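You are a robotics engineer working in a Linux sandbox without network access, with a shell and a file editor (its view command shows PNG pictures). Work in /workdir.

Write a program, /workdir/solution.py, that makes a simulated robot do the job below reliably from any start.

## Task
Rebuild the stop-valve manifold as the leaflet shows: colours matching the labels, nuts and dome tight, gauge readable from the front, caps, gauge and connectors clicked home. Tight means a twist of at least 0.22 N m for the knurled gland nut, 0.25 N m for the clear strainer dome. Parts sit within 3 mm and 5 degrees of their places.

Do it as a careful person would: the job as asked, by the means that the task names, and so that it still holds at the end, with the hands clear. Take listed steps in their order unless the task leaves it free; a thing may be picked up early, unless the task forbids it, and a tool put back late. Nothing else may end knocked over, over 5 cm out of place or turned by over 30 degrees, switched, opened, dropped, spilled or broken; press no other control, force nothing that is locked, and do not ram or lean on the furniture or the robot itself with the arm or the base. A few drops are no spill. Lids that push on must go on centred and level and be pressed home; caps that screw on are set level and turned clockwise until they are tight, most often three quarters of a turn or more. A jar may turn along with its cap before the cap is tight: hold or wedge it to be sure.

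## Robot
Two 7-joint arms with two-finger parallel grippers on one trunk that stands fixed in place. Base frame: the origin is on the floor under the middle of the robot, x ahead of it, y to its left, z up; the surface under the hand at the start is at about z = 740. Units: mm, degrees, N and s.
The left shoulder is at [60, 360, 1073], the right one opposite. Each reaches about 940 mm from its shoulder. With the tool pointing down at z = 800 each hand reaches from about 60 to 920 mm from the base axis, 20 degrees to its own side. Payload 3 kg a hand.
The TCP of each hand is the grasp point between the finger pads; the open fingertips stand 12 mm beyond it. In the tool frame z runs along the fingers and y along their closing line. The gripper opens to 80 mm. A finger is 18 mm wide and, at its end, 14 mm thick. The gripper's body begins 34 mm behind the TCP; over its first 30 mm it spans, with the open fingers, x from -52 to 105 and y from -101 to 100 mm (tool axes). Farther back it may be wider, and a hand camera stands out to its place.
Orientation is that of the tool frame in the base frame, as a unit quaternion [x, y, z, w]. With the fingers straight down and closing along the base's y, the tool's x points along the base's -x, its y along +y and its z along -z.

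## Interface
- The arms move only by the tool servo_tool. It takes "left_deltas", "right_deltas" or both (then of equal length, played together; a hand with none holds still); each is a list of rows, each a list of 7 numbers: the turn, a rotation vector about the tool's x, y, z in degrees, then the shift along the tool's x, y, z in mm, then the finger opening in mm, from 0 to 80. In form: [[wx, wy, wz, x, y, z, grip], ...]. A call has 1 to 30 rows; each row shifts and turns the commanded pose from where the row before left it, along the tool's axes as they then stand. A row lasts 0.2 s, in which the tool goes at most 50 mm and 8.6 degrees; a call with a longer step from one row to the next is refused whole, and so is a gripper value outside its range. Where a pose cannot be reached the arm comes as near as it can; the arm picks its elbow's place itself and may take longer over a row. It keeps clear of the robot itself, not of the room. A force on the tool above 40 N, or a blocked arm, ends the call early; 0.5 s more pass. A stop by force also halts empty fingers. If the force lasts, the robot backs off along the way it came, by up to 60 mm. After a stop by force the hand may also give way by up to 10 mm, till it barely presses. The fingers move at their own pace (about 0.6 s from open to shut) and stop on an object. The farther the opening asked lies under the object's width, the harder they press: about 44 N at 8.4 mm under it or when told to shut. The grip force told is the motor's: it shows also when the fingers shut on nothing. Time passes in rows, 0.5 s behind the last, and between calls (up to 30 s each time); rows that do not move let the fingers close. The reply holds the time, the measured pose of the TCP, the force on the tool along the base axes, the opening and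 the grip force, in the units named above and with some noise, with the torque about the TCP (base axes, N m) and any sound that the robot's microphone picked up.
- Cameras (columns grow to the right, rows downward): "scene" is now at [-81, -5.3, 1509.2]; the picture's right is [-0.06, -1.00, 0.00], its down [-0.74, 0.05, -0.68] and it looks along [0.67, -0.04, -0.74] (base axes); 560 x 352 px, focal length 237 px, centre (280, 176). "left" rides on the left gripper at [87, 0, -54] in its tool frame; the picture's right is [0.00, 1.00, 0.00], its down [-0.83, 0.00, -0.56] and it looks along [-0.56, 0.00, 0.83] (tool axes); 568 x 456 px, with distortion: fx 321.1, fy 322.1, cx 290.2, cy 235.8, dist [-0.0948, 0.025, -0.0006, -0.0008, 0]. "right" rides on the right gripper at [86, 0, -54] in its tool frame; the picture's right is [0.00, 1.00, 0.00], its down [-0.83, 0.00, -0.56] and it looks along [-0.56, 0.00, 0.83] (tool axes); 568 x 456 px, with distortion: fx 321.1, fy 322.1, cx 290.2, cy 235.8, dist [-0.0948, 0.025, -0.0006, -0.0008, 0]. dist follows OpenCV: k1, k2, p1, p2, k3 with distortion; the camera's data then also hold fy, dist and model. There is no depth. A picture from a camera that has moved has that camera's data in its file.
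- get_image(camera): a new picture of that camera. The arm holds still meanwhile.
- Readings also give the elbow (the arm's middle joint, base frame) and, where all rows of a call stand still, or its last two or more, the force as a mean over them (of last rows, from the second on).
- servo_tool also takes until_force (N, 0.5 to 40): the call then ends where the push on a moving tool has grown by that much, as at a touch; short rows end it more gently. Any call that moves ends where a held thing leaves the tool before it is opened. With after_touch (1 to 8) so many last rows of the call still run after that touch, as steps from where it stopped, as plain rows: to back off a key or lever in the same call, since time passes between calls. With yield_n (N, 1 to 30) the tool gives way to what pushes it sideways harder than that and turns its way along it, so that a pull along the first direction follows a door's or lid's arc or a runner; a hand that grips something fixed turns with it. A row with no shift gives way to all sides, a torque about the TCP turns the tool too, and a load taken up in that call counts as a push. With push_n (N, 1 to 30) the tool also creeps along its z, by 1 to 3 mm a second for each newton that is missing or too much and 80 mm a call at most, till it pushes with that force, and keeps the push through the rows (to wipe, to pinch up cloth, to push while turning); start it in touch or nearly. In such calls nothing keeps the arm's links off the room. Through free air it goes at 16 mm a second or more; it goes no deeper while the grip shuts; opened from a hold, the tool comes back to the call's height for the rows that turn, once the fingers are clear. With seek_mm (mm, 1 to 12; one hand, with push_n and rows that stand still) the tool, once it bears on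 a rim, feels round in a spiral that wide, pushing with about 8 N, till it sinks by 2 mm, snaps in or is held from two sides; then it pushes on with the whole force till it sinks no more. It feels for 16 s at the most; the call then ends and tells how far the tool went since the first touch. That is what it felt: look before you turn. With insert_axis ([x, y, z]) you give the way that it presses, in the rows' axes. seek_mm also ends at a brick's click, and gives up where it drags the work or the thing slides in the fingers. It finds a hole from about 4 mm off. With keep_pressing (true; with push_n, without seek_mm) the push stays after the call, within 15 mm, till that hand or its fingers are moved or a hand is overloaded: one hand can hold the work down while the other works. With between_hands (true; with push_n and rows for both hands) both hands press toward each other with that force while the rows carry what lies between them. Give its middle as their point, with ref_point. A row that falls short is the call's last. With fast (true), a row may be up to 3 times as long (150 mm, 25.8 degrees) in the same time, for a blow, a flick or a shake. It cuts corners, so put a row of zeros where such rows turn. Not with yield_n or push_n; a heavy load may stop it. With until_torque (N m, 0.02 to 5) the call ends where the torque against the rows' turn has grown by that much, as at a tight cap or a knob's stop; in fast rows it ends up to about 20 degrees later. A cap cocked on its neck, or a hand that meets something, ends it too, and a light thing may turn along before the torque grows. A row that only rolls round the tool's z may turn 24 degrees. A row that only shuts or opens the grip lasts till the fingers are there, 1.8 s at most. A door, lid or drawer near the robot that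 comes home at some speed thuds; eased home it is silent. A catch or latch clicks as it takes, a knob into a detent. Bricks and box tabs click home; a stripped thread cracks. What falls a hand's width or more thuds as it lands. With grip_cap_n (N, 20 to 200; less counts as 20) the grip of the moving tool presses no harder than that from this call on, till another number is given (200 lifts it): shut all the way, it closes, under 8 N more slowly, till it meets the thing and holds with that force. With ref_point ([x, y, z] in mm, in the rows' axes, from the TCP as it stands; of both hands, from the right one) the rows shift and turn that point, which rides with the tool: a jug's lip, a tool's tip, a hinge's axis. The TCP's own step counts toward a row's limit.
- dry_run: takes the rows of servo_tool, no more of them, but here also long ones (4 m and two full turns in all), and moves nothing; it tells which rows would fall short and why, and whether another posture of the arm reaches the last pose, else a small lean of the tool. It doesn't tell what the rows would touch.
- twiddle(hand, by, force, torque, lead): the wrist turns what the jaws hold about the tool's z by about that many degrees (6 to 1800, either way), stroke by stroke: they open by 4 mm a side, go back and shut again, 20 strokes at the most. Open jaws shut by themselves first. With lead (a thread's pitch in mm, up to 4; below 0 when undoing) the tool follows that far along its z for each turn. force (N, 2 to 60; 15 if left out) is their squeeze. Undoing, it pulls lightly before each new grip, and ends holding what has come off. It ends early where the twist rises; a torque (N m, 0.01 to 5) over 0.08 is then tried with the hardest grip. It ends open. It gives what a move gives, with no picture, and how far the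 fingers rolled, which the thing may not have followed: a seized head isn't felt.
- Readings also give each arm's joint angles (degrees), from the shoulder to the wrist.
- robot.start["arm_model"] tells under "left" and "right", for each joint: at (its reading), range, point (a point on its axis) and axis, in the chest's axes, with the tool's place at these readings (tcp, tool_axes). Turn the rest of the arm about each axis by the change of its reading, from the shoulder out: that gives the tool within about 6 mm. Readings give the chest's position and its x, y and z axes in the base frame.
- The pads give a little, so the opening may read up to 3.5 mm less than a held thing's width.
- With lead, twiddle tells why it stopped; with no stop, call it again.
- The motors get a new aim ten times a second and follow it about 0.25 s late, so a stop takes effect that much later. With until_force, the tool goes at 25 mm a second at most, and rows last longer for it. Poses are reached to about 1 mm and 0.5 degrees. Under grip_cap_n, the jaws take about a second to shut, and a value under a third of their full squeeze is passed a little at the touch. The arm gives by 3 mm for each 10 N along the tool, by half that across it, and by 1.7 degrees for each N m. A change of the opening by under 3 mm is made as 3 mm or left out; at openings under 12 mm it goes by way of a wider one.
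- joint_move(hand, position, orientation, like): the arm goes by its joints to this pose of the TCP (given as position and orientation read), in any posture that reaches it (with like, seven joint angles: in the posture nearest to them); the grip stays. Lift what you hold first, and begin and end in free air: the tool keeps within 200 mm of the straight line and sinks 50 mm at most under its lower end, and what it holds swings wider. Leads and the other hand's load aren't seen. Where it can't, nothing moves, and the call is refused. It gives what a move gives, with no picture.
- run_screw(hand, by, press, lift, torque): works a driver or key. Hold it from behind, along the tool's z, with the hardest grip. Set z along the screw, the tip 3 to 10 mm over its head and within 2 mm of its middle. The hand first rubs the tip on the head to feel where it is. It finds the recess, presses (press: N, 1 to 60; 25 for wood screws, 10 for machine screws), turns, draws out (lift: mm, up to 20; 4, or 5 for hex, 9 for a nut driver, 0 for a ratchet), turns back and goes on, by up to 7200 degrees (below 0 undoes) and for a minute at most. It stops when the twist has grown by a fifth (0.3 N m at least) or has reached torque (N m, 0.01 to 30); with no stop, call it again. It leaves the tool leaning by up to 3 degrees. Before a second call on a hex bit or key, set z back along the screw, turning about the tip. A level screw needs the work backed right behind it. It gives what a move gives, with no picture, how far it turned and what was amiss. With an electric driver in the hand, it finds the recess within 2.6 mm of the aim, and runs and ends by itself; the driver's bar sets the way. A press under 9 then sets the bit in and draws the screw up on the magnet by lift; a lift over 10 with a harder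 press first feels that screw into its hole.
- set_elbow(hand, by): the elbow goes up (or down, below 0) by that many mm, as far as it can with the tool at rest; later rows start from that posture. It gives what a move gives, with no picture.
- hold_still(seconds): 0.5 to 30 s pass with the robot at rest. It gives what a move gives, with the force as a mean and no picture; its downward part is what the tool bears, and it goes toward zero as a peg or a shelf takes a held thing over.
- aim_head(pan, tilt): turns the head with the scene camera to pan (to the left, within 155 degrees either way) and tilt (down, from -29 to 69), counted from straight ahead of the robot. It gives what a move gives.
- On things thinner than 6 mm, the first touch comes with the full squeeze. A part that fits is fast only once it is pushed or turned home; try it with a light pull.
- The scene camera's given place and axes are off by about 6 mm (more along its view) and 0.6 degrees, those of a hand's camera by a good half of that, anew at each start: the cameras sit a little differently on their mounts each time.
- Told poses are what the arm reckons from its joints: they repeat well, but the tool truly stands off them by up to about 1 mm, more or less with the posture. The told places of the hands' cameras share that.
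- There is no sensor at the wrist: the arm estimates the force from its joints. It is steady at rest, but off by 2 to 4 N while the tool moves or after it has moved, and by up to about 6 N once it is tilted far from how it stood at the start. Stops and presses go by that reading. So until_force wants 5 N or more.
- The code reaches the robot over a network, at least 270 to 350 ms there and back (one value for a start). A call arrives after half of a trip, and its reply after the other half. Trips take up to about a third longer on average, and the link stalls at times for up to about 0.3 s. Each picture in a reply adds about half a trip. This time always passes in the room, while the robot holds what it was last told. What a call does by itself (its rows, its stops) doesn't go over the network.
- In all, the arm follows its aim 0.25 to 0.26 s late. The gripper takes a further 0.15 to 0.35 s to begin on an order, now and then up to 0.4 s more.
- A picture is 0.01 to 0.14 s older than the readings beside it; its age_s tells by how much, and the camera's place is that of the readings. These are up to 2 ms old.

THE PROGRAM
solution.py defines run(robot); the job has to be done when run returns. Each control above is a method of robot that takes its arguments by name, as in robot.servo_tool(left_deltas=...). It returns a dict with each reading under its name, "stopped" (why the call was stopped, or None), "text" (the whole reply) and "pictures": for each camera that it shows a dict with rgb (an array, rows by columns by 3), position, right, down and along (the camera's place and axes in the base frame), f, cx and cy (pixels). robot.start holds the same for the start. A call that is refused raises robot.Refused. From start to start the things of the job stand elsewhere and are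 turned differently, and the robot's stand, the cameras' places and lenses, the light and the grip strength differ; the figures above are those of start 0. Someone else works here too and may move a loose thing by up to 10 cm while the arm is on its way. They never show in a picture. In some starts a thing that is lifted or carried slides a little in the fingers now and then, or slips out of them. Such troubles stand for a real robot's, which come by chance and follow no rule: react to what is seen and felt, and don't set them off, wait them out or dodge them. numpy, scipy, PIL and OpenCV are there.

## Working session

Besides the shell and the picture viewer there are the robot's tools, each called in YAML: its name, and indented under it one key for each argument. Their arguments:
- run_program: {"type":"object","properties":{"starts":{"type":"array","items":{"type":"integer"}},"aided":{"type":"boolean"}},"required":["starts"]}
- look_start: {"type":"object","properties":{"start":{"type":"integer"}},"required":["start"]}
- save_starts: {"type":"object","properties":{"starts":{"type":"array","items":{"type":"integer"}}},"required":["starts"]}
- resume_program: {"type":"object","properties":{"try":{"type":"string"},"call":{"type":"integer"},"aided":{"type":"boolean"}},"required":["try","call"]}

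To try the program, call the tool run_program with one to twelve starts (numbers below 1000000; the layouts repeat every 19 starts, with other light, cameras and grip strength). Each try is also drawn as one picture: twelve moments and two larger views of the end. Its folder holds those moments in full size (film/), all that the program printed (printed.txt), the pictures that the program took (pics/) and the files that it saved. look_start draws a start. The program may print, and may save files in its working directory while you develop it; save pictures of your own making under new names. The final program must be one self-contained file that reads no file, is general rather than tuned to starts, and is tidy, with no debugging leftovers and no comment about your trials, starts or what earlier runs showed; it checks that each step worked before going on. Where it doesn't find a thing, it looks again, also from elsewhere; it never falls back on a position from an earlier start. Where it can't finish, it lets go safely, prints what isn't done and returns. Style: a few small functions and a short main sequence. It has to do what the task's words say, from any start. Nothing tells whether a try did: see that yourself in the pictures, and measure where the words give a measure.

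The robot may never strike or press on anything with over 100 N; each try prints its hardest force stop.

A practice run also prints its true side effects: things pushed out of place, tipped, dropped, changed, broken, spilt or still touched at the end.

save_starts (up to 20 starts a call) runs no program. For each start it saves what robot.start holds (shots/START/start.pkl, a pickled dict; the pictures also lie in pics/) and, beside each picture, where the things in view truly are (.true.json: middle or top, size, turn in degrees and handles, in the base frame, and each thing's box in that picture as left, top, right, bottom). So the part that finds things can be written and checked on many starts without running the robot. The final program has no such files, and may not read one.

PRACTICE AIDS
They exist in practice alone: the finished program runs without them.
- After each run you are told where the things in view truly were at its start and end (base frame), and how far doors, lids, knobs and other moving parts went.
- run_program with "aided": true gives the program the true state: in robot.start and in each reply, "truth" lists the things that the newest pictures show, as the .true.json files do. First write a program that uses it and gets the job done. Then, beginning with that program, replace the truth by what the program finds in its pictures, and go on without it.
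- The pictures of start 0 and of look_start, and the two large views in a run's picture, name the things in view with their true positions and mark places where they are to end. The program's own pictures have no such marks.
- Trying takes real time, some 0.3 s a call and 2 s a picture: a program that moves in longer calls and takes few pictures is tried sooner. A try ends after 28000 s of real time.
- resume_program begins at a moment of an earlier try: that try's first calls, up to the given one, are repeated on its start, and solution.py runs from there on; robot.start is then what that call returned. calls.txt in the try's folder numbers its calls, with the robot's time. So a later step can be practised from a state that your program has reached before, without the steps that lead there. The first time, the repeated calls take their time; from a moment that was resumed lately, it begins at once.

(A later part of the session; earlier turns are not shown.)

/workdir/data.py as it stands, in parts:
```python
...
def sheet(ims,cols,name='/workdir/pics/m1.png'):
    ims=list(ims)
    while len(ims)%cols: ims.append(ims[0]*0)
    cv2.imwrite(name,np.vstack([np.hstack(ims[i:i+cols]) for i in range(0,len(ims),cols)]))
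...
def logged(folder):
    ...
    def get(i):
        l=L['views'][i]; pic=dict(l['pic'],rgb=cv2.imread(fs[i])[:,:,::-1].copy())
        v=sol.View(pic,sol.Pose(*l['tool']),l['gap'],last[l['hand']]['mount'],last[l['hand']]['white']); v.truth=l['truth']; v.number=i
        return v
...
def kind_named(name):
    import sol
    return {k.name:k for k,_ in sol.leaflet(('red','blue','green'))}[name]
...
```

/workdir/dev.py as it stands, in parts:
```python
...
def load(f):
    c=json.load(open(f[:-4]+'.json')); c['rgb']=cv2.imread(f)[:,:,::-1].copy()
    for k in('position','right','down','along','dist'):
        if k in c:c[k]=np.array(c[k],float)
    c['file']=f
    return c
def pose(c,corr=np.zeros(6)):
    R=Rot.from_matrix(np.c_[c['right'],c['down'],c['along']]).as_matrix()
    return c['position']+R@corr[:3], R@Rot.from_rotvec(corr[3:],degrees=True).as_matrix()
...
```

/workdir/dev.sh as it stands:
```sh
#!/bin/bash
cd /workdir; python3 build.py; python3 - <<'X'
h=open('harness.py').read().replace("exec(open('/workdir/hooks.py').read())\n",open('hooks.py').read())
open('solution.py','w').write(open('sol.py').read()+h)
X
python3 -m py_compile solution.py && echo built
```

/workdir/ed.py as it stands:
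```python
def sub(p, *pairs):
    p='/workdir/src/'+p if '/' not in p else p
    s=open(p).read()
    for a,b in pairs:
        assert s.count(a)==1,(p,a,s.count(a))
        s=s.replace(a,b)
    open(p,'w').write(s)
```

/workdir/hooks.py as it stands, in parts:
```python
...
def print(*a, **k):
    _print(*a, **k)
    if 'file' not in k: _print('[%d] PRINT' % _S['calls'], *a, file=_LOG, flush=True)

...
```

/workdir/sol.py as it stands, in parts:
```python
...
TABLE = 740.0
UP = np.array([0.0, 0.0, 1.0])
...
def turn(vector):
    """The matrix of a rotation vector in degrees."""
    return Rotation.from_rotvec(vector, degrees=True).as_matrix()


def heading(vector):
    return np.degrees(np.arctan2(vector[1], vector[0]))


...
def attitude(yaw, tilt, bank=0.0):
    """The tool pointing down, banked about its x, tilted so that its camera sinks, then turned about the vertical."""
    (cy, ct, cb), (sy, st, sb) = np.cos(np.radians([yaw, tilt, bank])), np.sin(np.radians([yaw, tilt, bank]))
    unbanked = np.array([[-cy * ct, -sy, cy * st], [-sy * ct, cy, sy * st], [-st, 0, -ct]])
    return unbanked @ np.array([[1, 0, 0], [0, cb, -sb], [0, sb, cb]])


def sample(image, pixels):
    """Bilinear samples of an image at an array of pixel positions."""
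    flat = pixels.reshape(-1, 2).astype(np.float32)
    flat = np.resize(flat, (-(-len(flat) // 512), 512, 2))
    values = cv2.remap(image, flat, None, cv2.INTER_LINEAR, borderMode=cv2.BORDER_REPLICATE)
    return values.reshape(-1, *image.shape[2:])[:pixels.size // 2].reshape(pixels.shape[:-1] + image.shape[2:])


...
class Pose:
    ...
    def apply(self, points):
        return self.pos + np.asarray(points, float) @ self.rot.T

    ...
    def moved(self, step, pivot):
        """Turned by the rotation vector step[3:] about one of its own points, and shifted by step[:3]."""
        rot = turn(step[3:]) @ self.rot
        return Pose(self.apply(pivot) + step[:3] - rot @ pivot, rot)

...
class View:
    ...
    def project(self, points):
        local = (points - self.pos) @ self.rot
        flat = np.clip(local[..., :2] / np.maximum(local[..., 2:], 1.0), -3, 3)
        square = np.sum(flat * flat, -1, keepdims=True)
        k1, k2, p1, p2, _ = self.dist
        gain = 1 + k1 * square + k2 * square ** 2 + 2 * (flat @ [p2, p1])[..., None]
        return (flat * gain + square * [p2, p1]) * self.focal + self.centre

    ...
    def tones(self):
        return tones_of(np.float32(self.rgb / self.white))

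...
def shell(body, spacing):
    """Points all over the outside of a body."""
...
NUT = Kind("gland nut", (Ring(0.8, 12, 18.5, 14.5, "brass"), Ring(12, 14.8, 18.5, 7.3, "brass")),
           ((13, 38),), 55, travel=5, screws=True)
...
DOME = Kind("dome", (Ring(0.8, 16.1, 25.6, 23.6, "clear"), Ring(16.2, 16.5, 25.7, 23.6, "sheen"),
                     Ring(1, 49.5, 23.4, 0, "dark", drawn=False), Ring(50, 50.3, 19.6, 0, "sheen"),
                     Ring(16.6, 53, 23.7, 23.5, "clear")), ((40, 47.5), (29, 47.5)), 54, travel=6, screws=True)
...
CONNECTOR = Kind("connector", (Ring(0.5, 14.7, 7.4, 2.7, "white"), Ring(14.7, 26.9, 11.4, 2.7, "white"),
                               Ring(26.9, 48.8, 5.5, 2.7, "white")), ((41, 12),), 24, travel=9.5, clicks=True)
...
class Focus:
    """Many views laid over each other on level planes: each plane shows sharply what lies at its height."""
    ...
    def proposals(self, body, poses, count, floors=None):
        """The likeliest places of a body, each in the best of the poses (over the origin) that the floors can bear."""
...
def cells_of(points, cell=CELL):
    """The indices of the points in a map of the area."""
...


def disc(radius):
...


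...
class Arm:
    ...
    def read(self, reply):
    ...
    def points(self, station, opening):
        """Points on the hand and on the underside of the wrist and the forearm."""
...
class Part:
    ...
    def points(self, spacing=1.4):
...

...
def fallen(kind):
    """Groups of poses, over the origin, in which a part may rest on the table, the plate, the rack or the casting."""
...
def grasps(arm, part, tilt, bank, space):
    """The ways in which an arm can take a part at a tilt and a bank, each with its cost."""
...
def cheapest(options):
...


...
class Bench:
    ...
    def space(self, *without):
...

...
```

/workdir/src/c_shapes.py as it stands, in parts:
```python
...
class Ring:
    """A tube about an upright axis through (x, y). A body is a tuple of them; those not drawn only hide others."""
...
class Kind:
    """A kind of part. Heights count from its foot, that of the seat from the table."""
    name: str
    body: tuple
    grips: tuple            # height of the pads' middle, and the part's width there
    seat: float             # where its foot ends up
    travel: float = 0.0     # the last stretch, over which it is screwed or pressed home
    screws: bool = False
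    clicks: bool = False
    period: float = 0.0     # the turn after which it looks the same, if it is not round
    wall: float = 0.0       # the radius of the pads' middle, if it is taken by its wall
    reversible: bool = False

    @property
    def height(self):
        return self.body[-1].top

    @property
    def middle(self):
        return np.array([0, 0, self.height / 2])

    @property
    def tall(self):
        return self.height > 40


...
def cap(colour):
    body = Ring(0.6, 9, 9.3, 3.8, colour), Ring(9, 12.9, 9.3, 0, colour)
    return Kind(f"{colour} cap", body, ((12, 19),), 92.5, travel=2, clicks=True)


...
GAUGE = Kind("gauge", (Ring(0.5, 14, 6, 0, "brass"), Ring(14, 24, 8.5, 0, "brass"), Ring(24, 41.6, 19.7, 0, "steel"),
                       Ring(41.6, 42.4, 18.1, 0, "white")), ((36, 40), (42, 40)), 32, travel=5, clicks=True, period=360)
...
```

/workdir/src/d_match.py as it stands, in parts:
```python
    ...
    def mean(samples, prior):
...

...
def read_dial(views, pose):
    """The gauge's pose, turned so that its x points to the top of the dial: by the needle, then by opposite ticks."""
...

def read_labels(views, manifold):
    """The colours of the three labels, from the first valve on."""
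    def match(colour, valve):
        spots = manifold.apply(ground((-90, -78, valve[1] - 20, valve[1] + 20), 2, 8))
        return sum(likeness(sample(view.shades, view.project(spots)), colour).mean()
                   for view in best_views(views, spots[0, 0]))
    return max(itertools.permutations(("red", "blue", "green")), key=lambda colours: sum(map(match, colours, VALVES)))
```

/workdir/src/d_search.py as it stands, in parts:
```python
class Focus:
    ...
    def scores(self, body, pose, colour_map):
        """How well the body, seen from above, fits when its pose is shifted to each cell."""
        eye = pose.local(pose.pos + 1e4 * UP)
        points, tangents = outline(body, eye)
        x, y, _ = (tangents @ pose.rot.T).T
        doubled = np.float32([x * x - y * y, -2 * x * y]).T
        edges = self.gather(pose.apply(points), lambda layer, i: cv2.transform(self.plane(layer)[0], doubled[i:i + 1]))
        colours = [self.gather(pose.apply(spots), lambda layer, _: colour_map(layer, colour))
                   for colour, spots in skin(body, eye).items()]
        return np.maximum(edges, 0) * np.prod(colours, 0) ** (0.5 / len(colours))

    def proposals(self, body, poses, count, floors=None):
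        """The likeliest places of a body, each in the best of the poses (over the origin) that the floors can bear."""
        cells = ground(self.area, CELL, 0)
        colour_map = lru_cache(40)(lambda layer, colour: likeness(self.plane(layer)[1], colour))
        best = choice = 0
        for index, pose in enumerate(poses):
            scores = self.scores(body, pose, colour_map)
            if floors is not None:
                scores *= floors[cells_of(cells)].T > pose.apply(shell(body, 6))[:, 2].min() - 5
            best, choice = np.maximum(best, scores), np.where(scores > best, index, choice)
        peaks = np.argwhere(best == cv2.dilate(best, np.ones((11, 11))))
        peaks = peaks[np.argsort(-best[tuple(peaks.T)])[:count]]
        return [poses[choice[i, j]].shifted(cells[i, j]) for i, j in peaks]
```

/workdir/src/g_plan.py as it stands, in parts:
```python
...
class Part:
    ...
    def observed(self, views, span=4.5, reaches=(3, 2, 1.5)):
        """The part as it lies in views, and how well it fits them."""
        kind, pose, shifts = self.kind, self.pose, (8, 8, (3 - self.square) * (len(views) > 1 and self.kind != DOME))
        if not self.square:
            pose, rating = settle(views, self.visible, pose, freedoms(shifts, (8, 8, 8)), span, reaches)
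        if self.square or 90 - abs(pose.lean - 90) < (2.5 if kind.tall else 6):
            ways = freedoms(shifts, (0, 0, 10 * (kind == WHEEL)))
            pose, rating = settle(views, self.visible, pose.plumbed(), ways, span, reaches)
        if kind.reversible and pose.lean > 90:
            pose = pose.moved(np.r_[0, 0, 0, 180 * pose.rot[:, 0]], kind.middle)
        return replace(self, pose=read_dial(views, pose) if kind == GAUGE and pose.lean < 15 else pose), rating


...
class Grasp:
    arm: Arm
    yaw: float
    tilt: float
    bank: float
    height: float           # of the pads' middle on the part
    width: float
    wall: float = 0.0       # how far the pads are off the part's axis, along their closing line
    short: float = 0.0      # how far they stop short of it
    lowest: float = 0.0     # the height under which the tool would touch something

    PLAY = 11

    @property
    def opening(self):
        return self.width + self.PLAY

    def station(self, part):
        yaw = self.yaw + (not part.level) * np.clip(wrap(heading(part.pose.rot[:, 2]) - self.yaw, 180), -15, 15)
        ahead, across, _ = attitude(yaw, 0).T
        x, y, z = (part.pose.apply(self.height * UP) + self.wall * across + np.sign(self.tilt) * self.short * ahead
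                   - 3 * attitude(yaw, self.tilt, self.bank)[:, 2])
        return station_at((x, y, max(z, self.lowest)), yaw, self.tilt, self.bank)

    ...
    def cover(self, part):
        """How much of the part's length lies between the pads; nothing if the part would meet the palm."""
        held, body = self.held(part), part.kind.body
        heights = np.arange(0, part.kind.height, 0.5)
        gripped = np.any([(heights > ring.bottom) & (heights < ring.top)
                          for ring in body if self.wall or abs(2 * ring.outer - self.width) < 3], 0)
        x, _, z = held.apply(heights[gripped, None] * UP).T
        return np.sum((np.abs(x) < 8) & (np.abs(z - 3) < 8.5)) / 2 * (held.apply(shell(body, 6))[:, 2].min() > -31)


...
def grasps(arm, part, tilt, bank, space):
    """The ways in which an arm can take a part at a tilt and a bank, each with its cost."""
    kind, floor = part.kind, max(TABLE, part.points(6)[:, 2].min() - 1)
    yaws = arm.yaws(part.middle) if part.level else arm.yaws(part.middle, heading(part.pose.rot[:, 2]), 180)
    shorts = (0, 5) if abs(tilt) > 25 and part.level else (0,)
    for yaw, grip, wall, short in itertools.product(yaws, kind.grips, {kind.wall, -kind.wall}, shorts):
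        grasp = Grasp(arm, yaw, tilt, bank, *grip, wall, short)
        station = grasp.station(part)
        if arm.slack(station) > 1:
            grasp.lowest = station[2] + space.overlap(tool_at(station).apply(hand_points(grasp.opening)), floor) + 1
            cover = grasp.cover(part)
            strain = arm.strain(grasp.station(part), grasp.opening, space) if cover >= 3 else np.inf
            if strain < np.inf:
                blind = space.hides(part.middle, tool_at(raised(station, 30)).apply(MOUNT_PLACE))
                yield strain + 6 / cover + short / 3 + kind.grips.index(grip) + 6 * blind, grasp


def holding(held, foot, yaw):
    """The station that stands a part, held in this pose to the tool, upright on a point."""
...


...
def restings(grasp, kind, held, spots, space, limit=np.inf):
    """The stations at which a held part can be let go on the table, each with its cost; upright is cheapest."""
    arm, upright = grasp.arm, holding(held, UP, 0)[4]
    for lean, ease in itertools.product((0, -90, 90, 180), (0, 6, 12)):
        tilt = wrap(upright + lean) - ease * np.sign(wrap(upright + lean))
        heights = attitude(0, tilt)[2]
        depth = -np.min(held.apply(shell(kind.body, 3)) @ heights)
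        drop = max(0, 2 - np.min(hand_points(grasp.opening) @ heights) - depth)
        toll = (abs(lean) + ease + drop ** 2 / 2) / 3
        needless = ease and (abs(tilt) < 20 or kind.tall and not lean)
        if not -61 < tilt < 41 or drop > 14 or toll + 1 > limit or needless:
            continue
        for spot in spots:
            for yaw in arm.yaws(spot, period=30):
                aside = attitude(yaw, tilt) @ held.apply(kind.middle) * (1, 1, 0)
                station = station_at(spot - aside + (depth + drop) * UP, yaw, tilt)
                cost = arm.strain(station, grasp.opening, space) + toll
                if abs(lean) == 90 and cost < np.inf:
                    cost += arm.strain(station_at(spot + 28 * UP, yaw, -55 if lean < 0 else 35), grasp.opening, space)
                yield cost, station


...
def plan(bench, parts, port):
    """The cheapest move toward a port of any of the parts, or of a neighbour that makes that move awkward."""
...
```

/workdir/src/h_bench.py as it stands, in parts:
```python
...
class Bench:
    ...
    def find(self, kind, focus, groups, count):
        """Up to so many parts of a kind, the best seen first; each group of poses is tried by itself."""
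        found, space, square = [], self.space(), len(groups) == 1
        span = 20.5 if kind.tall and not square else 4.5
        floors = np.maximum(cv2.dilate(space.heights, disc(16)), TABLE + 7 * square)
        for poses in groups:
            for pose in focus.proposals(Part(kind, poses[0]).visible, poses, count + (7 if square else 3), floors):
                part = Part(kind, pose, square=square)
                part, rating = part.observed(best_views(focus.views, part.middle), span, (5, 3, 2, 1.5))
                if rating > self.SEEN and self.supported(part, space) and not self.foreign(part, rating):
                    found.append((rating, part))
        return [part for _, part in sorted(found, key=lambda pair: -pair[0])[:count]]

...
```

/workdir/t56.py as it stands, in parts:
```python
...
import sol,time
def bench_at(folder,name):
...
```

```bash
cd /workdir; cp -r src src_v2; cat > p1.py <<'X'
from ed import sub
sub('d_search.py',('''        doubled = np.float32([x * x - y * y, -2 * x * y]).T
''','''        weights = np.maximum(np.abs(tangents[:, 2]), max(abs(pose.rot[2, 2]), 1 / len(body)))  # rims seen edge-on are faint
        doubled = np.float32([x * x - y * y, -2 * x * y] * weights / weights.mean()).T
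'''))
sub('d_match.py',('''def read_labels(''','''def shows_hole(views, top):
    """Whether the middle of a cap's upper face is dark, as when it lies on its head."""
    circle = np.array([attitude(yaw, 0)[:, 0] for yaw in range(0, 360, 30)])
    middle, rim = sum(sample(view.tones[..., 0], view.project(top + [1.5 * circle, 6.5 * circle])).mean(1)
                      for view in views)
    return middle < 0.75 * rim


def read_labels('''))
X
python3 p1.py; python3 build.py; cat > u6.py <<'X'
from t56 import *
import os
def ratio(views, top):
    circle = np.array([attitude(yaw, 0)[:, 0] for yaw in range(0, 360, 30)])
    middle, rim = sum(sample(view.tones[..., 0], view.project(top + [1.5 * circle, 6.5 * circle])).mean(1) for view in views)
    return middle/rim
for f in sorted(glob.glob('runs/060_*')+glob.glob('runs/05[89]_*')):
    f=f[5:]; L,get=logged(f); out=[]
    for e in L['events']:
        if e['what']=='observe' and 'cap' in e['kind']:
            k=kind_named(e['kind']); p=Pose(*e['pose']); out.append('%s%d:%.2f'%(e['kind'][0],len(e['views']),ratio([get(i) for i in e['views']],p.apply(k.middle)+6.4*UP)))
        if e['what']=='find' and 'cap' in e['kind'] and len(e['views'])<10:
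            vs=[get(i) for i in e['views']]; T={tuple(t['centre']):t for v in vs for t in v.truth if 'cap' in t['name'] and t['name'].startswith(e['kind'].split()[0])}
            for t in T.values(): out.append('FIND(%d):%.2f'%(t['tilt'],ratio(vs,np.array(t['centre'])+6.4*UP)))
    print(f,*out[:30])
X
python3 u6.py; python3 - <<'X'
import json,glob
seen={}
for f in glob.glob('/workdir/shots/0/pics/*.true.json')+glob.glob('/workdir/shots/[123]/pics/*.true.json'):
    d=json.load(open(f)); d=d if isinstance(d,list) else d.get('things',d)
    for t in d: seen.setdefault(t['name'],t.get('size'))
print({k:v for k,v in seen.items() if any(w in k for w in ('cartr','conn','strain','gauge','cap','nut','wheel','ring'))})
X
```

```text
058_start104 r1:1.00 r2:1.00 r3:0.97 b1:1.00 b2:0.98 b3:0.94 g1:1.02 g2:1.01 g3:1.00
058_start123 r1:0.99 r2:0.98 r3:0.98 b1:1.00 b2:0.97 b3:0.96 g1:1.00 g2:1.02 FIND(0):1.00 g1:0.98 g2:0.97 g3:0.94
058_start142 r1:0.99 r2:0.98 r3:0.96 b1:0.98 b2:0.97 b3:0.96 g1:0.99 g2:1.00 g3:0.99
058_start161 r1:0.94 r2:0.93 r3:0.93 b1:0.97 b2:0.96 b3:0.96 g1:0.97 g2:0.97 g3:0.95
058_start18 r1:0.94 r2:0.94 r3:0.93 b1:0.98 b2:0.96 b3:0.94 g1:0.91 g2:0.91 g3:0.90
058_start207 r1:0.97 r2:0.97 r3:0.93 b1:0.97 b2:0.98 b3:0.96 g1:0.95 g2:0.94 g3:0.93
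059_start209 r1:0.96 r2:0.95 r3:0.95 b1:0.96 b2:0.95 b3:0.93 g1:0.98 g2:0.97 g3:0.99
059_start210 r1:0.99 r2:0.99 r3:0.99 b1:0.99 b2:0.99 b3:1.00 g1:1.01 g2:1.02 g3:1.01
059_start211 r1:0.97 r2:0.98 r3:1.00 b1:1.01 b2:1.00 b3:1.01 g1:0.97 g2:0.98 g3:1.00
059_start212 r1:0.97 r2:0.96 r3:0.94 b1:0.98 b2:0.97 b3:0.94 g1:0.97 g2:0.96 g3:0.96
059_start213 r1:1.00 r2:0.98 r3:0.96 b1:0.97 b2:0.96 b3:0.94 g1:0.99 g2:0.97 g3:0.98
059_start214 r1:0.97 r2:0.98 r3:1.00 b1:0.99 b2:0.99 b3:0.99 g1:0.98 g2:0.98 g3:0.98
060_start215 r1:0.96 r2:0.94 r3:0.97 FIND(0):1.10 r1:0.95 r2:0.97 r3:0.98 b1:0.94 b2:0.94 b3:0.94 FIND(180):0.17 b1:0.22 b2:0.18 b3:0.22 b1:0.28 b2:0.21 b3:0.22 b1:0.30 b2:0.23 b3:0.26 b1:0.32 b2:0.24 b3:0.23 b1:0.30 b2:0.24 b3:0.26 b1:0.33 b2:0.25 b3:0.25 b1:0.29
060_start216 r1:1.00 r2:0.99 r3:0.98 b1:1.00 b2:0.99 b3:0.98 g1:1.02 g2:1.00 g3:0.99
060_start217 b1:0.97 b2:0.98 b3:1.00 g1:0.97 g2:0.97 g3:0.96
060_start219 r1:0.98 r2:0.97 r3:0.98 b1:0.97 b2:0.97 b3:0.98
060_start220 r1:0.99 r2:0.99 r3:0.97 b1:1.00 b2:1.01 b3:0.99 g1:1.03 g2:1.03 g3:1.01
{'red valve cartridge': [20.0, 20.0, 54.0], 'black handwheel': [44.0, 44.0, 12.0], 'blue valve cartridge': [20.0, 20.0, 54.0], 'green valve cartridge': [20.0, 20.0, 54.0], 'orange sealing ring': [52.0, 52.0, 8.0], 'gauze strainer': [26.0, 26.0, 56.0], 'knurled gland nut': [38.0, 38.0, 15.0], 'red index cap': [19.0, 19.0, 14.0], 'white hose connector': [23.0, 23.0, 49.0], 'blue index cap': [19.0, 19.0, 14.0], 'green index cap': [19.0, 19.0, 14.0]}
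```

```bash
cd /workdir; cat > p2.py <<'X'
from ed import sub
sub('d_match.py',('return middle < 0.75 * rim','return middle < 0.6 * rim'))
sub('d_search.py',('''        weights = np.maximum(np.abs(tangents[:, 2]), max(abs(pose.rot[2, 2]), 1 / len(body)))  # rims seen edge-on are faint
''','''        weights = np.maximum(tangents[:, 2], max(abs(pose.rot[2, 2]), 1 / len(body)))  # rims seen edge-on are faint
'''))
sub('c_shapes.py',('''    reversible: bool = False
''','''    reversible: bool = False
    hollow: bool = False    # only the hole in its foot tells which way up it is
'''),('92.5, travel=2, clicks=True)','92.5, travel=2, clicks=True, hollow=True)'))
sub('g_plan.py',('''        if kind.reversible and pose.lean > 90:
            pose = pose.moved(np.r_[0, 0, 0, 180 * pose.rot[:, 0]], kind.middle)
        return replace(self, pose=read_dial(views, pose) if kind == GAUGE and pose.lean < 15 else pose), rating
''','''        return replace(self, pose=pose).oriented(views), rating

    def oriented(self, views):
        """The part turned, where its outline does not tell: the right way up, and the gauge as its dial shows."""
        kind, pose, inverted = self.kind, self.pose, self.pose.lean > 110
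        unsure = kind.hollow and self.level and not self.square
        if kind.reversible and inverted or unsure and inverted != shows_hole(views, self.middle + kind.middle):
            pose = pose.moved(np.r_[0, 0, 0, 180 * pose.rot[:, 0]], kind.middle)
        return replace(self, pose=read_dial(views, pose) if kind == GAUGE and pose.lean < 15 else pose)
'''),
('''    height: float           # of the pads' middle on the part
    width: float
    wall: float = 0.0       # how far the pads are off the part's axis, along their closing line
    short: float = 0.0      # how far they stop short of it
''','''    height: float           # of the pads' middle on the part
    width: float
    wall: float = 0.0       # how far the pads are off the part's axis, along their closing line
    short: float = 0.0      # how far they stop short of it
    endwise: bool = False   # they take a lying part by its two ends
'''),
('- self.yaw, 180), -15, 15)','- self.yaw, 90), -15, 15)'),
('''                          for ring in body if self.wall or abs(2 * ring.outer - self.width) < 3], 0)''',
'''                          for ring in body if self.wall or self.endwise or abs(2 * ring.outer - self.width) < 3], 0)'''),
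('''    yaws = arm.yaws(part.middle) if part.level else arm.yaws(part.middle, heading(part.pose.rot[:, 2]), 180)
    shorts = (0, 5) if abs(tilt) > 25 and part.level else (0,)
    for yaw, grip, wall, short in itertools.product(yaws, kind.grips, {kind.wall, -kind.wall}, shorts):
        grasp = Grasp(arm, yaw, tilt, bank, *grip, wall, short)
        station = grasp.station(part)
''','''    axis = heading(part.pose.rot[:, 2])
    yaws = arm.yaws(part.middle) if part.level else arm.yaws(part.middle, axis, 180)
    shorts = (0, 5) if abs(tilt) > 25 and part.level else (0,)
    ways = [(short / 3 + kind.grips.index(grip), Grasp(arm, yaw, tilt, bank, *grip, wall, short))
            for yaw, grip, wall, short in itertools.product(yaws, kind.grips, {kind.wall, -kind.wall}, shorts)]
    ways += [(3, Grasp(arm, yaw, tilt, bank, kind.height / 2, kind.height, endwise=True))
             for yaw in arm.yaws(part.middle, axis + 90, 180) if abs(part.pose.lean - 90) < 10]
    for toll, grasp in ways:
        station = grasp.station(part)
'''),
('yield strain + 6 / cover + short / 3 + kind.grips.index(grip) + 6 * blind, grasp','yield strain + 6 / cover + toll + 6 * blind, grasp'),
('arm, upright = grasp.arm, holding(held, UP, 0)[4]','arm, upright = grasp.arm, 90 if grasp.endwise else holding(held, UP, 0)[4]'),
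)
X
python3 p2.py; python3 build.py; cat exphead.py | head -60; cat > u7.py <<'X'
from t56 import *
class FakeRobot:
    start={}
    for h,s in (('left',1),('right',-1)): start.update({h+'_position':[380,540*s,1060],h+'_orientation':[0,1,0,0],h+'_finger_gap':80,h+'_joint angles':[0]*7})
def bench_state(folder,call):
    S=pickle.load(open('runs/%s/states.pkl'%folder,'rb')); D=S[max(c for c in S if c<=call)]; b=Bench(FakeRobot)
    b.loose=[Part(kind_named(n),Pose(p,q),l,sq) for n,p,q,l,sq,_ in D['loose']]; b.fitted=tuple(Ring(*x) for x in D['fitted']); b.manifold=Pose(*D['manifold'])
    sc,bare=pickle.load(open('runs/%s/scenery.pkl'%folder,'rb')); b.scenery=sc.astype(np.float32); b.bare=np.unpackbits(bare)[:sc.size].reshape(sc.shape)>0
    b.steps=[(kind_named(n),p) for n,p in D['steps']]; b.step=D['step']; return b
def lay(part,p,yaw,lean=90):
    rot=turn([0,0,yaw])@turn([0,lean,0]); part.pose=Pose(np.array(p)-rot@part.kind.middle,rot); part.lost=False; part.square=False
def show(m):
    if not m.part: return 'NONE'
    g=m.grasp; return '%s c%.0f %s yaw %.0f tilt %d bank %d h %.0f %s'%(m.part.kind.name,m.cost,g.arm.hand,g.yaw,g.tilt,g.bank,g.height,'ENDWISE'*g.endwise+' direct'*bool(m.direct))
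if __name__=='__main__':
  for f,call,p,yaw,lean in (('060_start217',80,(756,57,750),-80,90),('060_start217',810,(754,-5,752),-75,90),('060_start215',1093,(750,219,753),-88,90),('060_start219',117,(878,-134,750),-88,90),('060_start217',706,(951,131,766.5),0,0),('060_start215',466,(610.7,-62,754.6),0,180)):
    b=bench_state(f,call); kind,port=b.steps[b.step]; part=[q for q in b.loose if q.kind==kind and q.lost][0]; lay(part,p,yaw,lean); t=time.time()
    print(f,show(plan(b,[part],port)),'%.1fs'%(time.time()-t))
X
python3 u7.py; export OMP_NUM_THREADS=1 OPENBLAS_NUM_THREADS=1;  python3 u5.py near '05*' '060_*' > b.txt; grep -v "s | [^|]*ok" b.txt
```

```text
np.set_printoptions(precision=2, suppress=True, linewidth=200)
import re as _re, time as _time
class R:
    def __init__(s, r): s._r = r; s.start = r.start; s.Refused = r.Refused; s.quiet = False
    def __getattr__(s, name):
        def f(**k):
            t = _time.time(); r = getattr(s._r, name)(**k); s.last = r; s.F = r.get('right_force', getattr(s, '__dict__').get('F'))
            h = k.get('hand') or k.get('camera') or ('left' if 'left_deltas' in k else 'right')
            if name != 'get_image' and not s.quiet:
                extra = [l for l in r['text'].split('\n') if any(w in l for w in ('heard', 'stopped', 'rolled', 'first touch', 'seek', 'felt'))]
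                rot = Rotation.from_quat(r[h + '_orientation']).as_matrix()
                print('%.0fs/%.0f' % (r['clock'], _time.time() - t), name[:5], {a: b for a, b in k.items() if 'deltas' not in a and a not in ('hand', 'insert_axis')}, np.array(r[h + '_position']), 'yaw %.0f' % (heading(rot[:, 1]) - 90), 'F', np.array(r[h + '_force']), 'Tz', r[h + '_ft_torque'][2], 'gap', r[h + '_finger_gap'], r[h + '_grip_force'], ' | '.join(extra).replace('the force on the tool changed by as much as was asked', 'TOUCH')[:130])
            return r
        return f
    def truth(s, hand, *words):
        r = s.get_image(camera=hand)
        print('   truth', [(t['name'][-12:], list(map(float, t['centre'])), t.get('tilt'), t.get('yaw')) for t in r.get('truth', []) if any(w in t['name'] for w in words)])
def variant():
    n = int(open('/workdir/variant.txt').read()); open('/workdir/variant.txt', 'w').write(str(n + 1)); print('variant', n); return n
import pickle as _pk
def load_bench(r, folder, call):
    """The bench as it was at the last take_stock up to a call."""
    b = Bench(r); S = _pk.load(open('/workdir/runs/%s/states.pkl' % folder, 'rb')); D = S[max(c for c in S if c <= call)]
    kinds = {k.name: k for k, _ in leaflet(('red', 'blue', 'green'))}
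    for a, l in zip(b.arms, D['arms']):
        a.mount, a.white, a.shunned, a.goal = l['mount'], l['white'], l['shunned'], l['goal']; a.opening = l['opening'] if call in S else 0.0 if r.start[a.hand + '_grip_force'] > 10 else float(round(a.gap))
    b.loose = [Part(kinds[n], Pose(p, q), l, sq, se) for n, p, q, l, sq, se in D['loose']]; b.fitted = tuple(Ring(*x) for x in D['fitted'])
    sc, bare = _pk.load(open('/workdir/runs/%s/scenery.pkl' % folder, 'rb'))
    b.manifold = Pose(*D['manifold']); b.scenery = sc.astype(np.float32); b.bare = np.unpackbits(bare)[:sc.size].reshape(sc.shape) > 0; b.shifted = D['shifted']
    b.steps = [(kinds[n], p) for n, p in D['steps']]; b.step = D['step']
    b.first_parts = [Part(kinds[n], Pose(p, q), l) for n, p, q, l, _, _ in S[min(S)]['loose']]
    import glob as _g
    L = _pk.load(open('/workdir/runs/%s/views.pkl' % folder, 'rb'))['views'][:24]; A = {a.hand: a for a in b.arms}
    fs = [f for f in sorted(_g.glob('/workdir/runs/%s/pics/*.png' % folder), key=lambda f: int(f.split('/')[-1].split('_')[0])) if not f.split('/')[-1].startswith('000')]
    b.first_views = [View(dict(l['pic'], rgb=cv2.imread(f)[:, :, ::-1].copy()), Pose(*l['tool']), l['gap'], A[l['hand']].mount, A[l['hand']].white) for l, f in zip(L, fs)]
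    return b
060_start217 red cartridge c71 left yaw 10 tilt 15 bank 0 h 27 ENDWISE 0.6s
060_start217 connector c67 right yaw 15 tilt -5 bank 0 h 24 ENDWISE 0.5s
060_start215 strainer c53 left yaw 2 tilt -15 bank 0 h 28 ENDWISE 0.9s
060_start219 green cartridge c57 right yaw 182 tilt -30 bank 0 h 27 ENDWISE 0.5s
060_start217 NONE 0.9s
060_start215 blue cap c58 left yaw -180 tilt -55 bank 0 h 12  2.7s
056_9 dome n5 12s 
056_9 dome n5 12s 
056_9 dome n5 11s 
057_9 dome n5 13s 
057_9 dome n5 12s | 0.31 [525 228 766] L94 ? | 0.31 [525 228 766] L94 ? 
060_217 connector n5 7s 
060_217 connector n5 7s 
060_220 gauge n5 10s | 0.35 [ 687 -138 762] L52 ? | 0.24 [ 695 -141 756] L3 ? 
```

```bash
cd /workdir; cat > u8.py <<'X'
from t56 import *
f='060_start217'; L,get=logged(f); kind=CONNECTOR; p=np.array([753,-5,752])
for e in [e for e in L['events'] if e['what']=='find' and e['kind']=='connector']:
    b=bench_at(f,'find%d.pkl'%(max(e['views'])+1)); vs=[get(i) for i in e['views']]; focus=Focus(vs,e['area']); floors=np.maximum(cv2.dilate(b.space().heights,disc(16)),TABLE)
    print(len(vs),e['area'],e['views'][0])
    for poses in fallen(kind)[2:]:
        P=focus.proposals(kind.body,poses,20,floors)
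        print('  ',[(i,q.apply(kind.middle).round(),round(heading(q.rot[:,2]))) for i,q in enumerate(P) if norm(q.apply(kind.middle)-p)<22 or i<4])
X
python3 u8.py 2>&1 | sed 's/array//g; s/np.float32//g; s/, dtype=float32//g; s/  */ /g'
```

```text
5 [ 504. 824. -269. 51.] 253
 [(0, ([ 615., -192., 752.]), 90), (1, ([ 615., -126., 752.]), 90), (2, ([729., -26., 752.]), 90), (3, ([ 635., -162., 773.]), 108)]
 [(0, ([729., -30., 752.]), -72), (1, ([ 615., -164., 752.]), -90), (2, ([753., -4., 752.]), -72), (3, ([ 613., -134., 752.]), -90), (5, ([743., -24., 752.]), -162), (18, ([757., 12., 752.]), -108)]
24 (260, 1100, -600, 600) 258
 [(0, ([1095., 441., 798.]), 90), (1, ([ 613., -129., 752.]), 90), (2, ([ 989., -335., 773.]), 90), (3, ([905., 5., 773.]), 72)]
 [(0, ([1095., 433., 798.]), -90), (1, ([629., -21., 752.]), 180), (2, ([629., -3., 752.]), 180), (3, ([911., -65., 798.]), -90), (9, ([751., -7., 760.]), -72)]
5 [ 504. 824. -269. 51.] 287
 [(0, ([669., -94., 752.]), 90), (1, ([ 613., -128., 752.]), 90), (2, ([ 617., -190., 760.]), 90), (3, ([ 657., -112., 773.]), 0)]
 [(0, ([711., -40., 773.]), 180), (1, ([ 637., -116., 760.]), -108), (2, ([ 667., -200., 752.]), -162), (3, ([641., -98., 798.]), -108), (15, ([743., -24., 752.]), -162)]
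24 (260, 1100, -600, 600) 292
 [(0, ([ 649., -111., 798.]), 0), (1, ([635., -95., 773.]), 108), (2, ([ 613., -129., 752.]), 90), (3, ([ 637., -123., 798.]), 90)]
 [(0, ([629., -35., 760.]), 180), (1, ([637., -99., 798.]), -90), (2, ([1095., 433., 798.]), -90), (3, ([629., -5., 760.]), 180), (4, ([751., -7., 760.]), -72)]
5 [ 504. 824. -269. 51.] 321
 [(0, ([669., -94., 760.]), 90), (1, ([ 651., -176., 798.]), 0), (2, ([ 613., -126., 752.]), 90), (3, ([ 665., -160., 752.]), 90)]
 [(0, ([ 645., -128., 773.]), -72), (1, ([ 663., -194., 773.]), -90), (2, ([729., -30., 752.]), -72), (3, ([711., -40., 773.]), 180), (6, ([743., -24., 752.]), -162), (11, ([755., -4., 752.]), -72)]
24 (260, 1100, -600, 600) 326
 [(0, ([ 649., -111., 798.]), 0), (1, ([ 637., -189., 798.]), 90), (2, ([ 637., -123., 798.]), 90), (3, ([ 657., -179., 773.]), 0)]
 [(0, ([ 637., -165., 798.]), -90), (1, ([629., -31., 760.]), 180), (2, ([629., -5., 752.]), 180), (3, ([637., -99., 798.]), -90), (7, ([751., -7., 760.]), -72)]
```

```bash
cd /workdir; cat > p3.py <<'X'
from ed import sub
sub('d_search.py',('''    def proposals(self, body, poses, count, floors=None):
        """The likeliest places of a body, each in the best of the poses (over the origin) that the floors can bear."""
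''','''    def proposals(self, body, poses, count, floors=None):
        """The likeliest places of a body, each in the best of the poses (over the origin) that lie between two floors."""
'''),('''                scores *= floors[cells_of(cells)].T > pose.apply(shell(body, 6))[:, 2].min() - 5
''','''                low, high = (floor[cells_of(cells)].T - pose.apply(shell(body, 6))[:, 2].min() for floor in floors)
                scores *= (low < 5) & (high > -5)
'''))
sub('h_bench.py',('''        floors = np.maximum(cv2.dilate(space.heights, disc(16)), TABLE + 7 * square)
''','''        floors = cv2.erode(space.things, disc(4)), np.maximum(cv2.dilate(space.heights, disc(16)), TABLE + 7 * square)
'''),('count + (7 if square else 3), floors','count + 7, floors'))
X
python3 p3.py; python3 build.py; python3 - <<'X'
s=open('/workdir/u8.py').read().replace("floors=np.maximum(cv2.dilate(b.space().heights,disc(16)),TABLE)","floors=cv2.erode(b.space().things,disc(4)),np.maximum(cv2.dilate(b.space().heights,disc(16)),TABLE)").replace(' or i<4','')
open('/workdir/u8.py','w').write(s)
X
python3 u8.py 2>&1 | sed 's/array//g; s/np.float32//g; s/, dtype=float32//g; s/  */ /g'; export OMP_NUM_THREADS=1 OPENBLAS_NUM_THREADS=1; (python3 u5.py all '05*' '060_*' > b.txt 2>&1 &) ; sleep 520; wc -l b.txt
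```

```text
5 [ 504. 824. -269. 51.] 253
 []
 [(0, ([753., -4., 752.]), -72), (2, ([743., -24., 752.]), -162), (13, ([757., 12., 752.]), -108)]
24 (260, 1100, -600, 600) 258
 []
 [(8, ([751., -7., 760.]), -72)]
5 [ 504. 824. -269. 51.] 287
 []
 [(13, ([743., -24., 752.]), -162), (15, ([753., -4., 752.]), -72)]
24 (260, 1100, -600, 600) 292
 []
 [(5, ([751., -7., 760.]), -72)]
5 [ 504. 824. -269. 51.] 321
 []
 [(4, ([743., -24., 752.]), -162), (7, ([755., -4., 752.]), -72)]
24 (260, 1100, -600, 600) 326
 []
 [(7, ([751., -7., 760.]), -72)]
Still running in the background as job /tmp/bash_jobs.1000/f1f1343dbb5e (pid 31931).
```

```bash
cd /workdir; cat /tmp/bash_jobs.1000/f1f1343dbb5e/stdout | tail -1; sleep 240; wc -l b.txt; pgrep -f u5.py | wc -l; grep -v "s | [^|]*ok" b.txt
```

```text
71 b.txt
81 b.txt
0
056_9 dome n5 20s 
056_9 dome n24 48s | 0.37 [525 229 766] L94 ? | 0.37 [525 229 766] L94 ? 
056_9 dome n5 22s 
056_9 dome n24 48s | 0.27 [524 229 767] L86 ? | 0.27 [524 229 767] L86 ? 
056_9 dome n5 20s 
056_9 dome n24 46s | 0.37 [525 228 766] L94 ? | 0.37 [525 228 766] L94 ? 
057_9 dome n5 21s 
057_9 dome n24 46s | 0.37 [525 229 766] L94 ? | 0.37 [525 229 766] L94 ? 
057_9 dome n5 20s | 0.31 [525 228 766] L94 ? | 0.31 [525 228 766] L94 ? 
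060_217 dome n24 49s | 0.40 [951 131 765] L103 BAD d2 l103 | 0.36 [951 131 765] L104 BAD d3 l104 
060_217 connector n5 11s 
060_220 gauge n5 17s | 0.35 [ 687 -138 762] L52 ? | 0.24 [ 695 -141 756] L3 ? 
```

```bash
cd /workdir; cat > u9.py <<'X'
from u7 import *
import itertools
b=bench_state('060_start217',706); kind,port=b.steps[b.step]; part=[q for q in b.loose if q.kind==kind][0]
sc=b.scenery; print('leaflet gaps at x=960:',[ (int(y)) for y in (np.flatnonzero(np.diff((sc[(960-260)//2]>780).astype(int)))*2-600)], 'foot',260+2*np.argmax(sc[:,300]>770))
for k in (DOME,kind_named('red cartridge'),NUT):
  part.kind=k; print(k.name)
  for x in range(880,981,20):
    row=[]
    for y in range(90,240,25):
        lay(part,(x,y,740+k.height/2),0,0); space=b.space(part)
        if space.heights[cells_of(part.points())].max()>750: row.append('    #    '); continue
        best=cheapest((c,g) for tilt in range(-60,41,10) for bank in (0,-18,18) for arm in b.arms for c,g in grasps(arm,part,tilt,bank,space))
        if best[1]: row.append('%2.0f t%d b%d'%(best[0],best[1].tilt,best[1].bank)); continue
        best=cheapest((c,g) for tilt in range(-80,81,10) for bank in (0,-18,18,-30,30) for arm in b.arms for c,g in grasps(arm,part,tilt,bank,space))
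        row.append('*%2.0f t%d b%d'%(best[0],best[1].tilt,best[1].bank) if best[1] else '-')
    print(x,*['%12s'%r for r in row])
X
python3 u9.py
```

```text
leaflet gaps at x=960: [-410, -348, 70, 230] foot 894
dome
880        #         5 t30 b0     3 t20 b0     3 t20 b0     4 t20 b0        #    
900        #      11 t30 b-18        #            #        11 t40 b0        #    
920        #      14 t40 b-18        #            #       13 t30 b18        #    
940        #                -        #            #      30 t-60 b18        #    
960        #                -        #            #                -        #    
980        #                -        #            #                -        #    
red cartridge
880     5 t30 b0     4 t20 b0     3 t20 b0     3 t20 b0     3 t20 b0     4 t20 b0
900     9 t40 b0     7 t30 b0     8 t30 b0        #         6 t30 b0     8 t30 b0
920 *37 t40 b-30     9 t40 b0        #            #         6 t40 b0   34 t-50 b0
940            -            -            -   17 t-50 b0   11 t-50 b0            -
960            -            -            -        #                -            -
980            -            -        #            #                -            -
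gland nut
880        #         7 t30 b0     4 t30 b0     4 t20 b0     7 t20 b0        #    
900        #       24 t-50 b0        #            #       15 t-40 b0        #    
920        #       35 t-50 b0        #            #       28 t-40 b0        #    
940        #                -        #            #                -        #    
960        #                -        #            #                -        #    
980        #                -        #            #                -        #    
```

```bash
cd /workdir; cat > u10.py <<'X'
import pickle,numpy as np,cv2,glob,sys
ims=[]
for f in sorted(glob.glob('runs/060_*')+glob.glob('runs/05[89]_*'))[:16]:
    sc,bare=pickle.load(open(f+'/scenery.pkl','rb')); sc=sc.astype(np.float32); bare=np.unpackbits(bare)[:sc.size].reshape(sc.shape)
    im=cv2.applyColorMap(np.uint8(np.clip((sc-730)*2,0,255)),cv2.COLORMAP_TURBO); im[(bare>0)&(sc==0)]=(90,90,90)
    im=cv2.resize(im[::-1,::-1],(420,294),interpolation=cv2.INTER_AREA); cv2.putText(im,f.split('start')[1],(3,285),0,.6,(255,255,255)); ims.append(im)
from data import sheet; sheet(ims,4)
X
python3 u10.py
```

```text
(no output)
```

View /workdir/pics/m1.png

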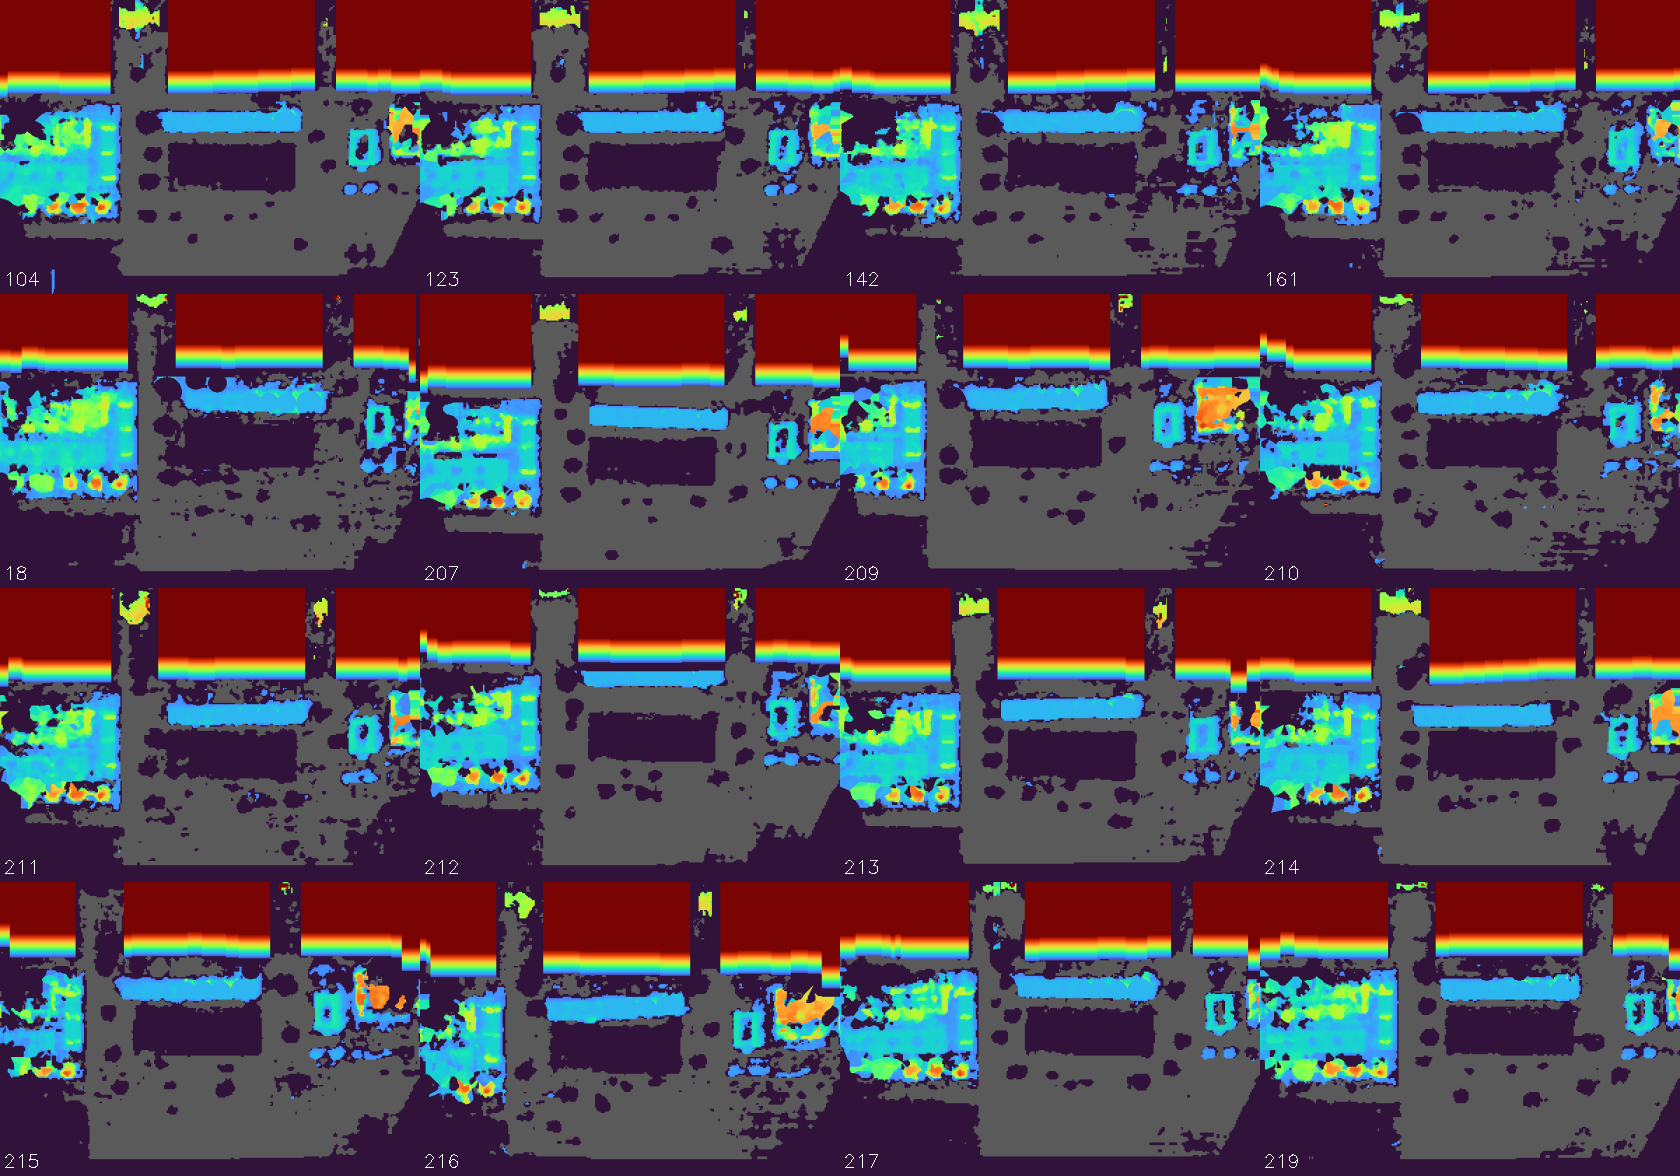

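```bash
cd /workdir; sed -i 's/^sc=b.scenery;/sc=b.scenery; sc[(890-260)\/\/2:,(75+600)\/\/2:(225+600)\/\/2]=0;/' u9.py; sed -i 's/range(880,981,20)/range(920,1001,20)/' u9.py; python3 u9.py; grep -h "moved\|SEARCH" runs/0[45]*/log.txt | grep -c SEARCH; for f in runs/0[3-6]*_start*/log.txt; do grep -A12 "not where it was seen" $f | grep "SEARCH\|FOUND" | head -2 | tr '\n' ' ' | sed "s/  */ /g; s|^|$(echo $f | cut -d/ -f2) |" | cut -c1-150 | grep SEARCH; done
```

```text
leaflet gaps at x=960: [-410, -348, 70, 230] foot 894
dome
920        #      14 t40 b-18     7 t40 b0     6 t40 b0   13 t30 b18        #    
940        #                -            -   21 t-50 b0  30 t-60 b18        #    
960        #                -            -            -            -        #    
980        #                -            -            -            -        #    
1000        #                -            -            -            -        #    
red cartridge
920 *37 t40 b-30     8 t40 b0     8 t40 b0     7 t40 b0     6 t40 b0   34 t-50 b0
940            -            -            -   17 t-50 b0   11 t-50 b0            -
960            -            -            -            -            -            -
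980            -            -            -            -            -            -
1000            -            -            -            -            -            -
gland nut
920        #       30 t-50 b0   16 t-50 b0   16 t-50 b0   15 t-40 b0        #    
940        #                -            -            -            -        #    
960        #                -            -            -            -        #    
980        #                -            -            -            -        #    
1000        #                -            -            -            -        #    
14
032_start17 [90] SEARCH blue cartridge [895. 178.7 765.9] [152] FOUND [894.9 177.5 766.6] lean 0 err [-0.1 -0.5 -0.4] #60 
032_start18 [171] SEARCH gland nut [629.9 100.2 747.1] [184] FOUND [650.2 155.6 744.6] lean 0 err [ 0.2 0.6 -2.4] #53 
056_start12 [272] SEARCH handwheel [ 478.6 -261.4 745.5] [284] FOUND [ 469.6 -191.5 745.8] lean 0 err [-1.4 -0.5 -0.2] #63 
056_start9 [356] SEARCH handwheel [ 622.3 -335.4 744.6] [368] FOUND [ 566.5 -283.8 744.9] lean 0 err [-0.5 -0.8 -1.1] #88 
058_start123 [371] SEARCH green cap [ 474.6 -124. 745.7] [388] FOUND [ 526.1 -118.6 745.4] lean 0 err [ 0.1 -0.6 -1.6] #91 
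059_start209 [266] SEARCH handwheel [ 501.1 -278.6 744. ] [280] FOUND [ 453.6 -304.2 744.8] lean 0 err [-0.4 -0.2 -1.2] #63 
059_start213 [283] SEARCH handwheel [ 426.7 -185.4 745.1] [301] FOUND [386.1 -98.9 744.4] lean 0 err [ 0.1 0.1 -1.6] #66 
060_start217 [697] SEARCH dome [867.8 142.5 766.2] [706] FOUND [951.1 131.6 766.2] lean 0 err [-0.9 -0.4 -0.8] #219 
060_start220 [815] SEARCH strainer [388. 113.4 752.6] [827] FOUND [388. 113.1 752.4] lean 89 err [-1. 0.1 -0.6] #228 
```

```bash
cd /workdir; cat cont.sh; for s in 215 217 219 220; do echo $s $(grep "SEARCH" runs/060_start$s/log.txt | awk '{print $1,$3,$4}' | tr '\n' ' '); done; sed -i "s/' BANK' \* bool(g.bank)/' BANK' * bool(g.bank) + ' ENDWISE' * g.endwise/" hooks.py; ./cont.sh 060_start217 65 1
```

```text
#!/bin/bash
# cont.sh folder call [steps] : dev build that goes on from a logged state
cd /workdir; ./dev.sh >/dev/null; cat exphead.py >> solution.py
cat >> solution.py <<Y
def _run(robot):
    b=load_bench(robot,'$1',$2); _S['tag']='x'
    for kind,port in b.steps[b.step:][:${3:-99}]:
        if not fit(b,kind,port): print('Not done',kind.name)
    stand_clear(b)
Y
python3 -m py_compile solution.py && echo built
215 [63] red cartridge [144] gland nut [357] handwheel [ [403] red cap [448] blue cap [959] blue cap [987] green cap [1080] strainer [700.6 [1093] strainer [751.1 [1103] strainer [750.9 [1124] gauge [719.8 [1187] connector [787.6
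217 [65] red cartridge [131] red cartridge [201] red cartridge [343] gland nut [467] handwheel [ [594] strainer [701.4 [623] strainer [510.5 [681] dome [868.2 [697] dome [867.8 [706] dome [951.1 [794] connector [ [882] connector [ [974] connector [
219 [104] green cartridge [117] green cartridge [125] green cartridge [143] gland nut [361] strainer [586.1 [492] connector [ [559] connector [ [587] connector [451.
220 [85] blue cartridge [179] strainer [429.9 [241] green cartridge [263] dome [532.1 [291] green cartridge [525] handwheel [ [547] handwheel [ [711] strainer [390.6 [739] strainer [390. [767] strainer [389.9 [796] strainer [389.8 [815] strainer [388. [843] strainer [390.1 [871] strainer [390.3 [904] strainer [389.6 [936] strainer [390.3 [966] strainer [389.6 [1077] gauge [667. [1098] connector [736. [1163] gauge [649. [1200] gauge [652.4
built
```

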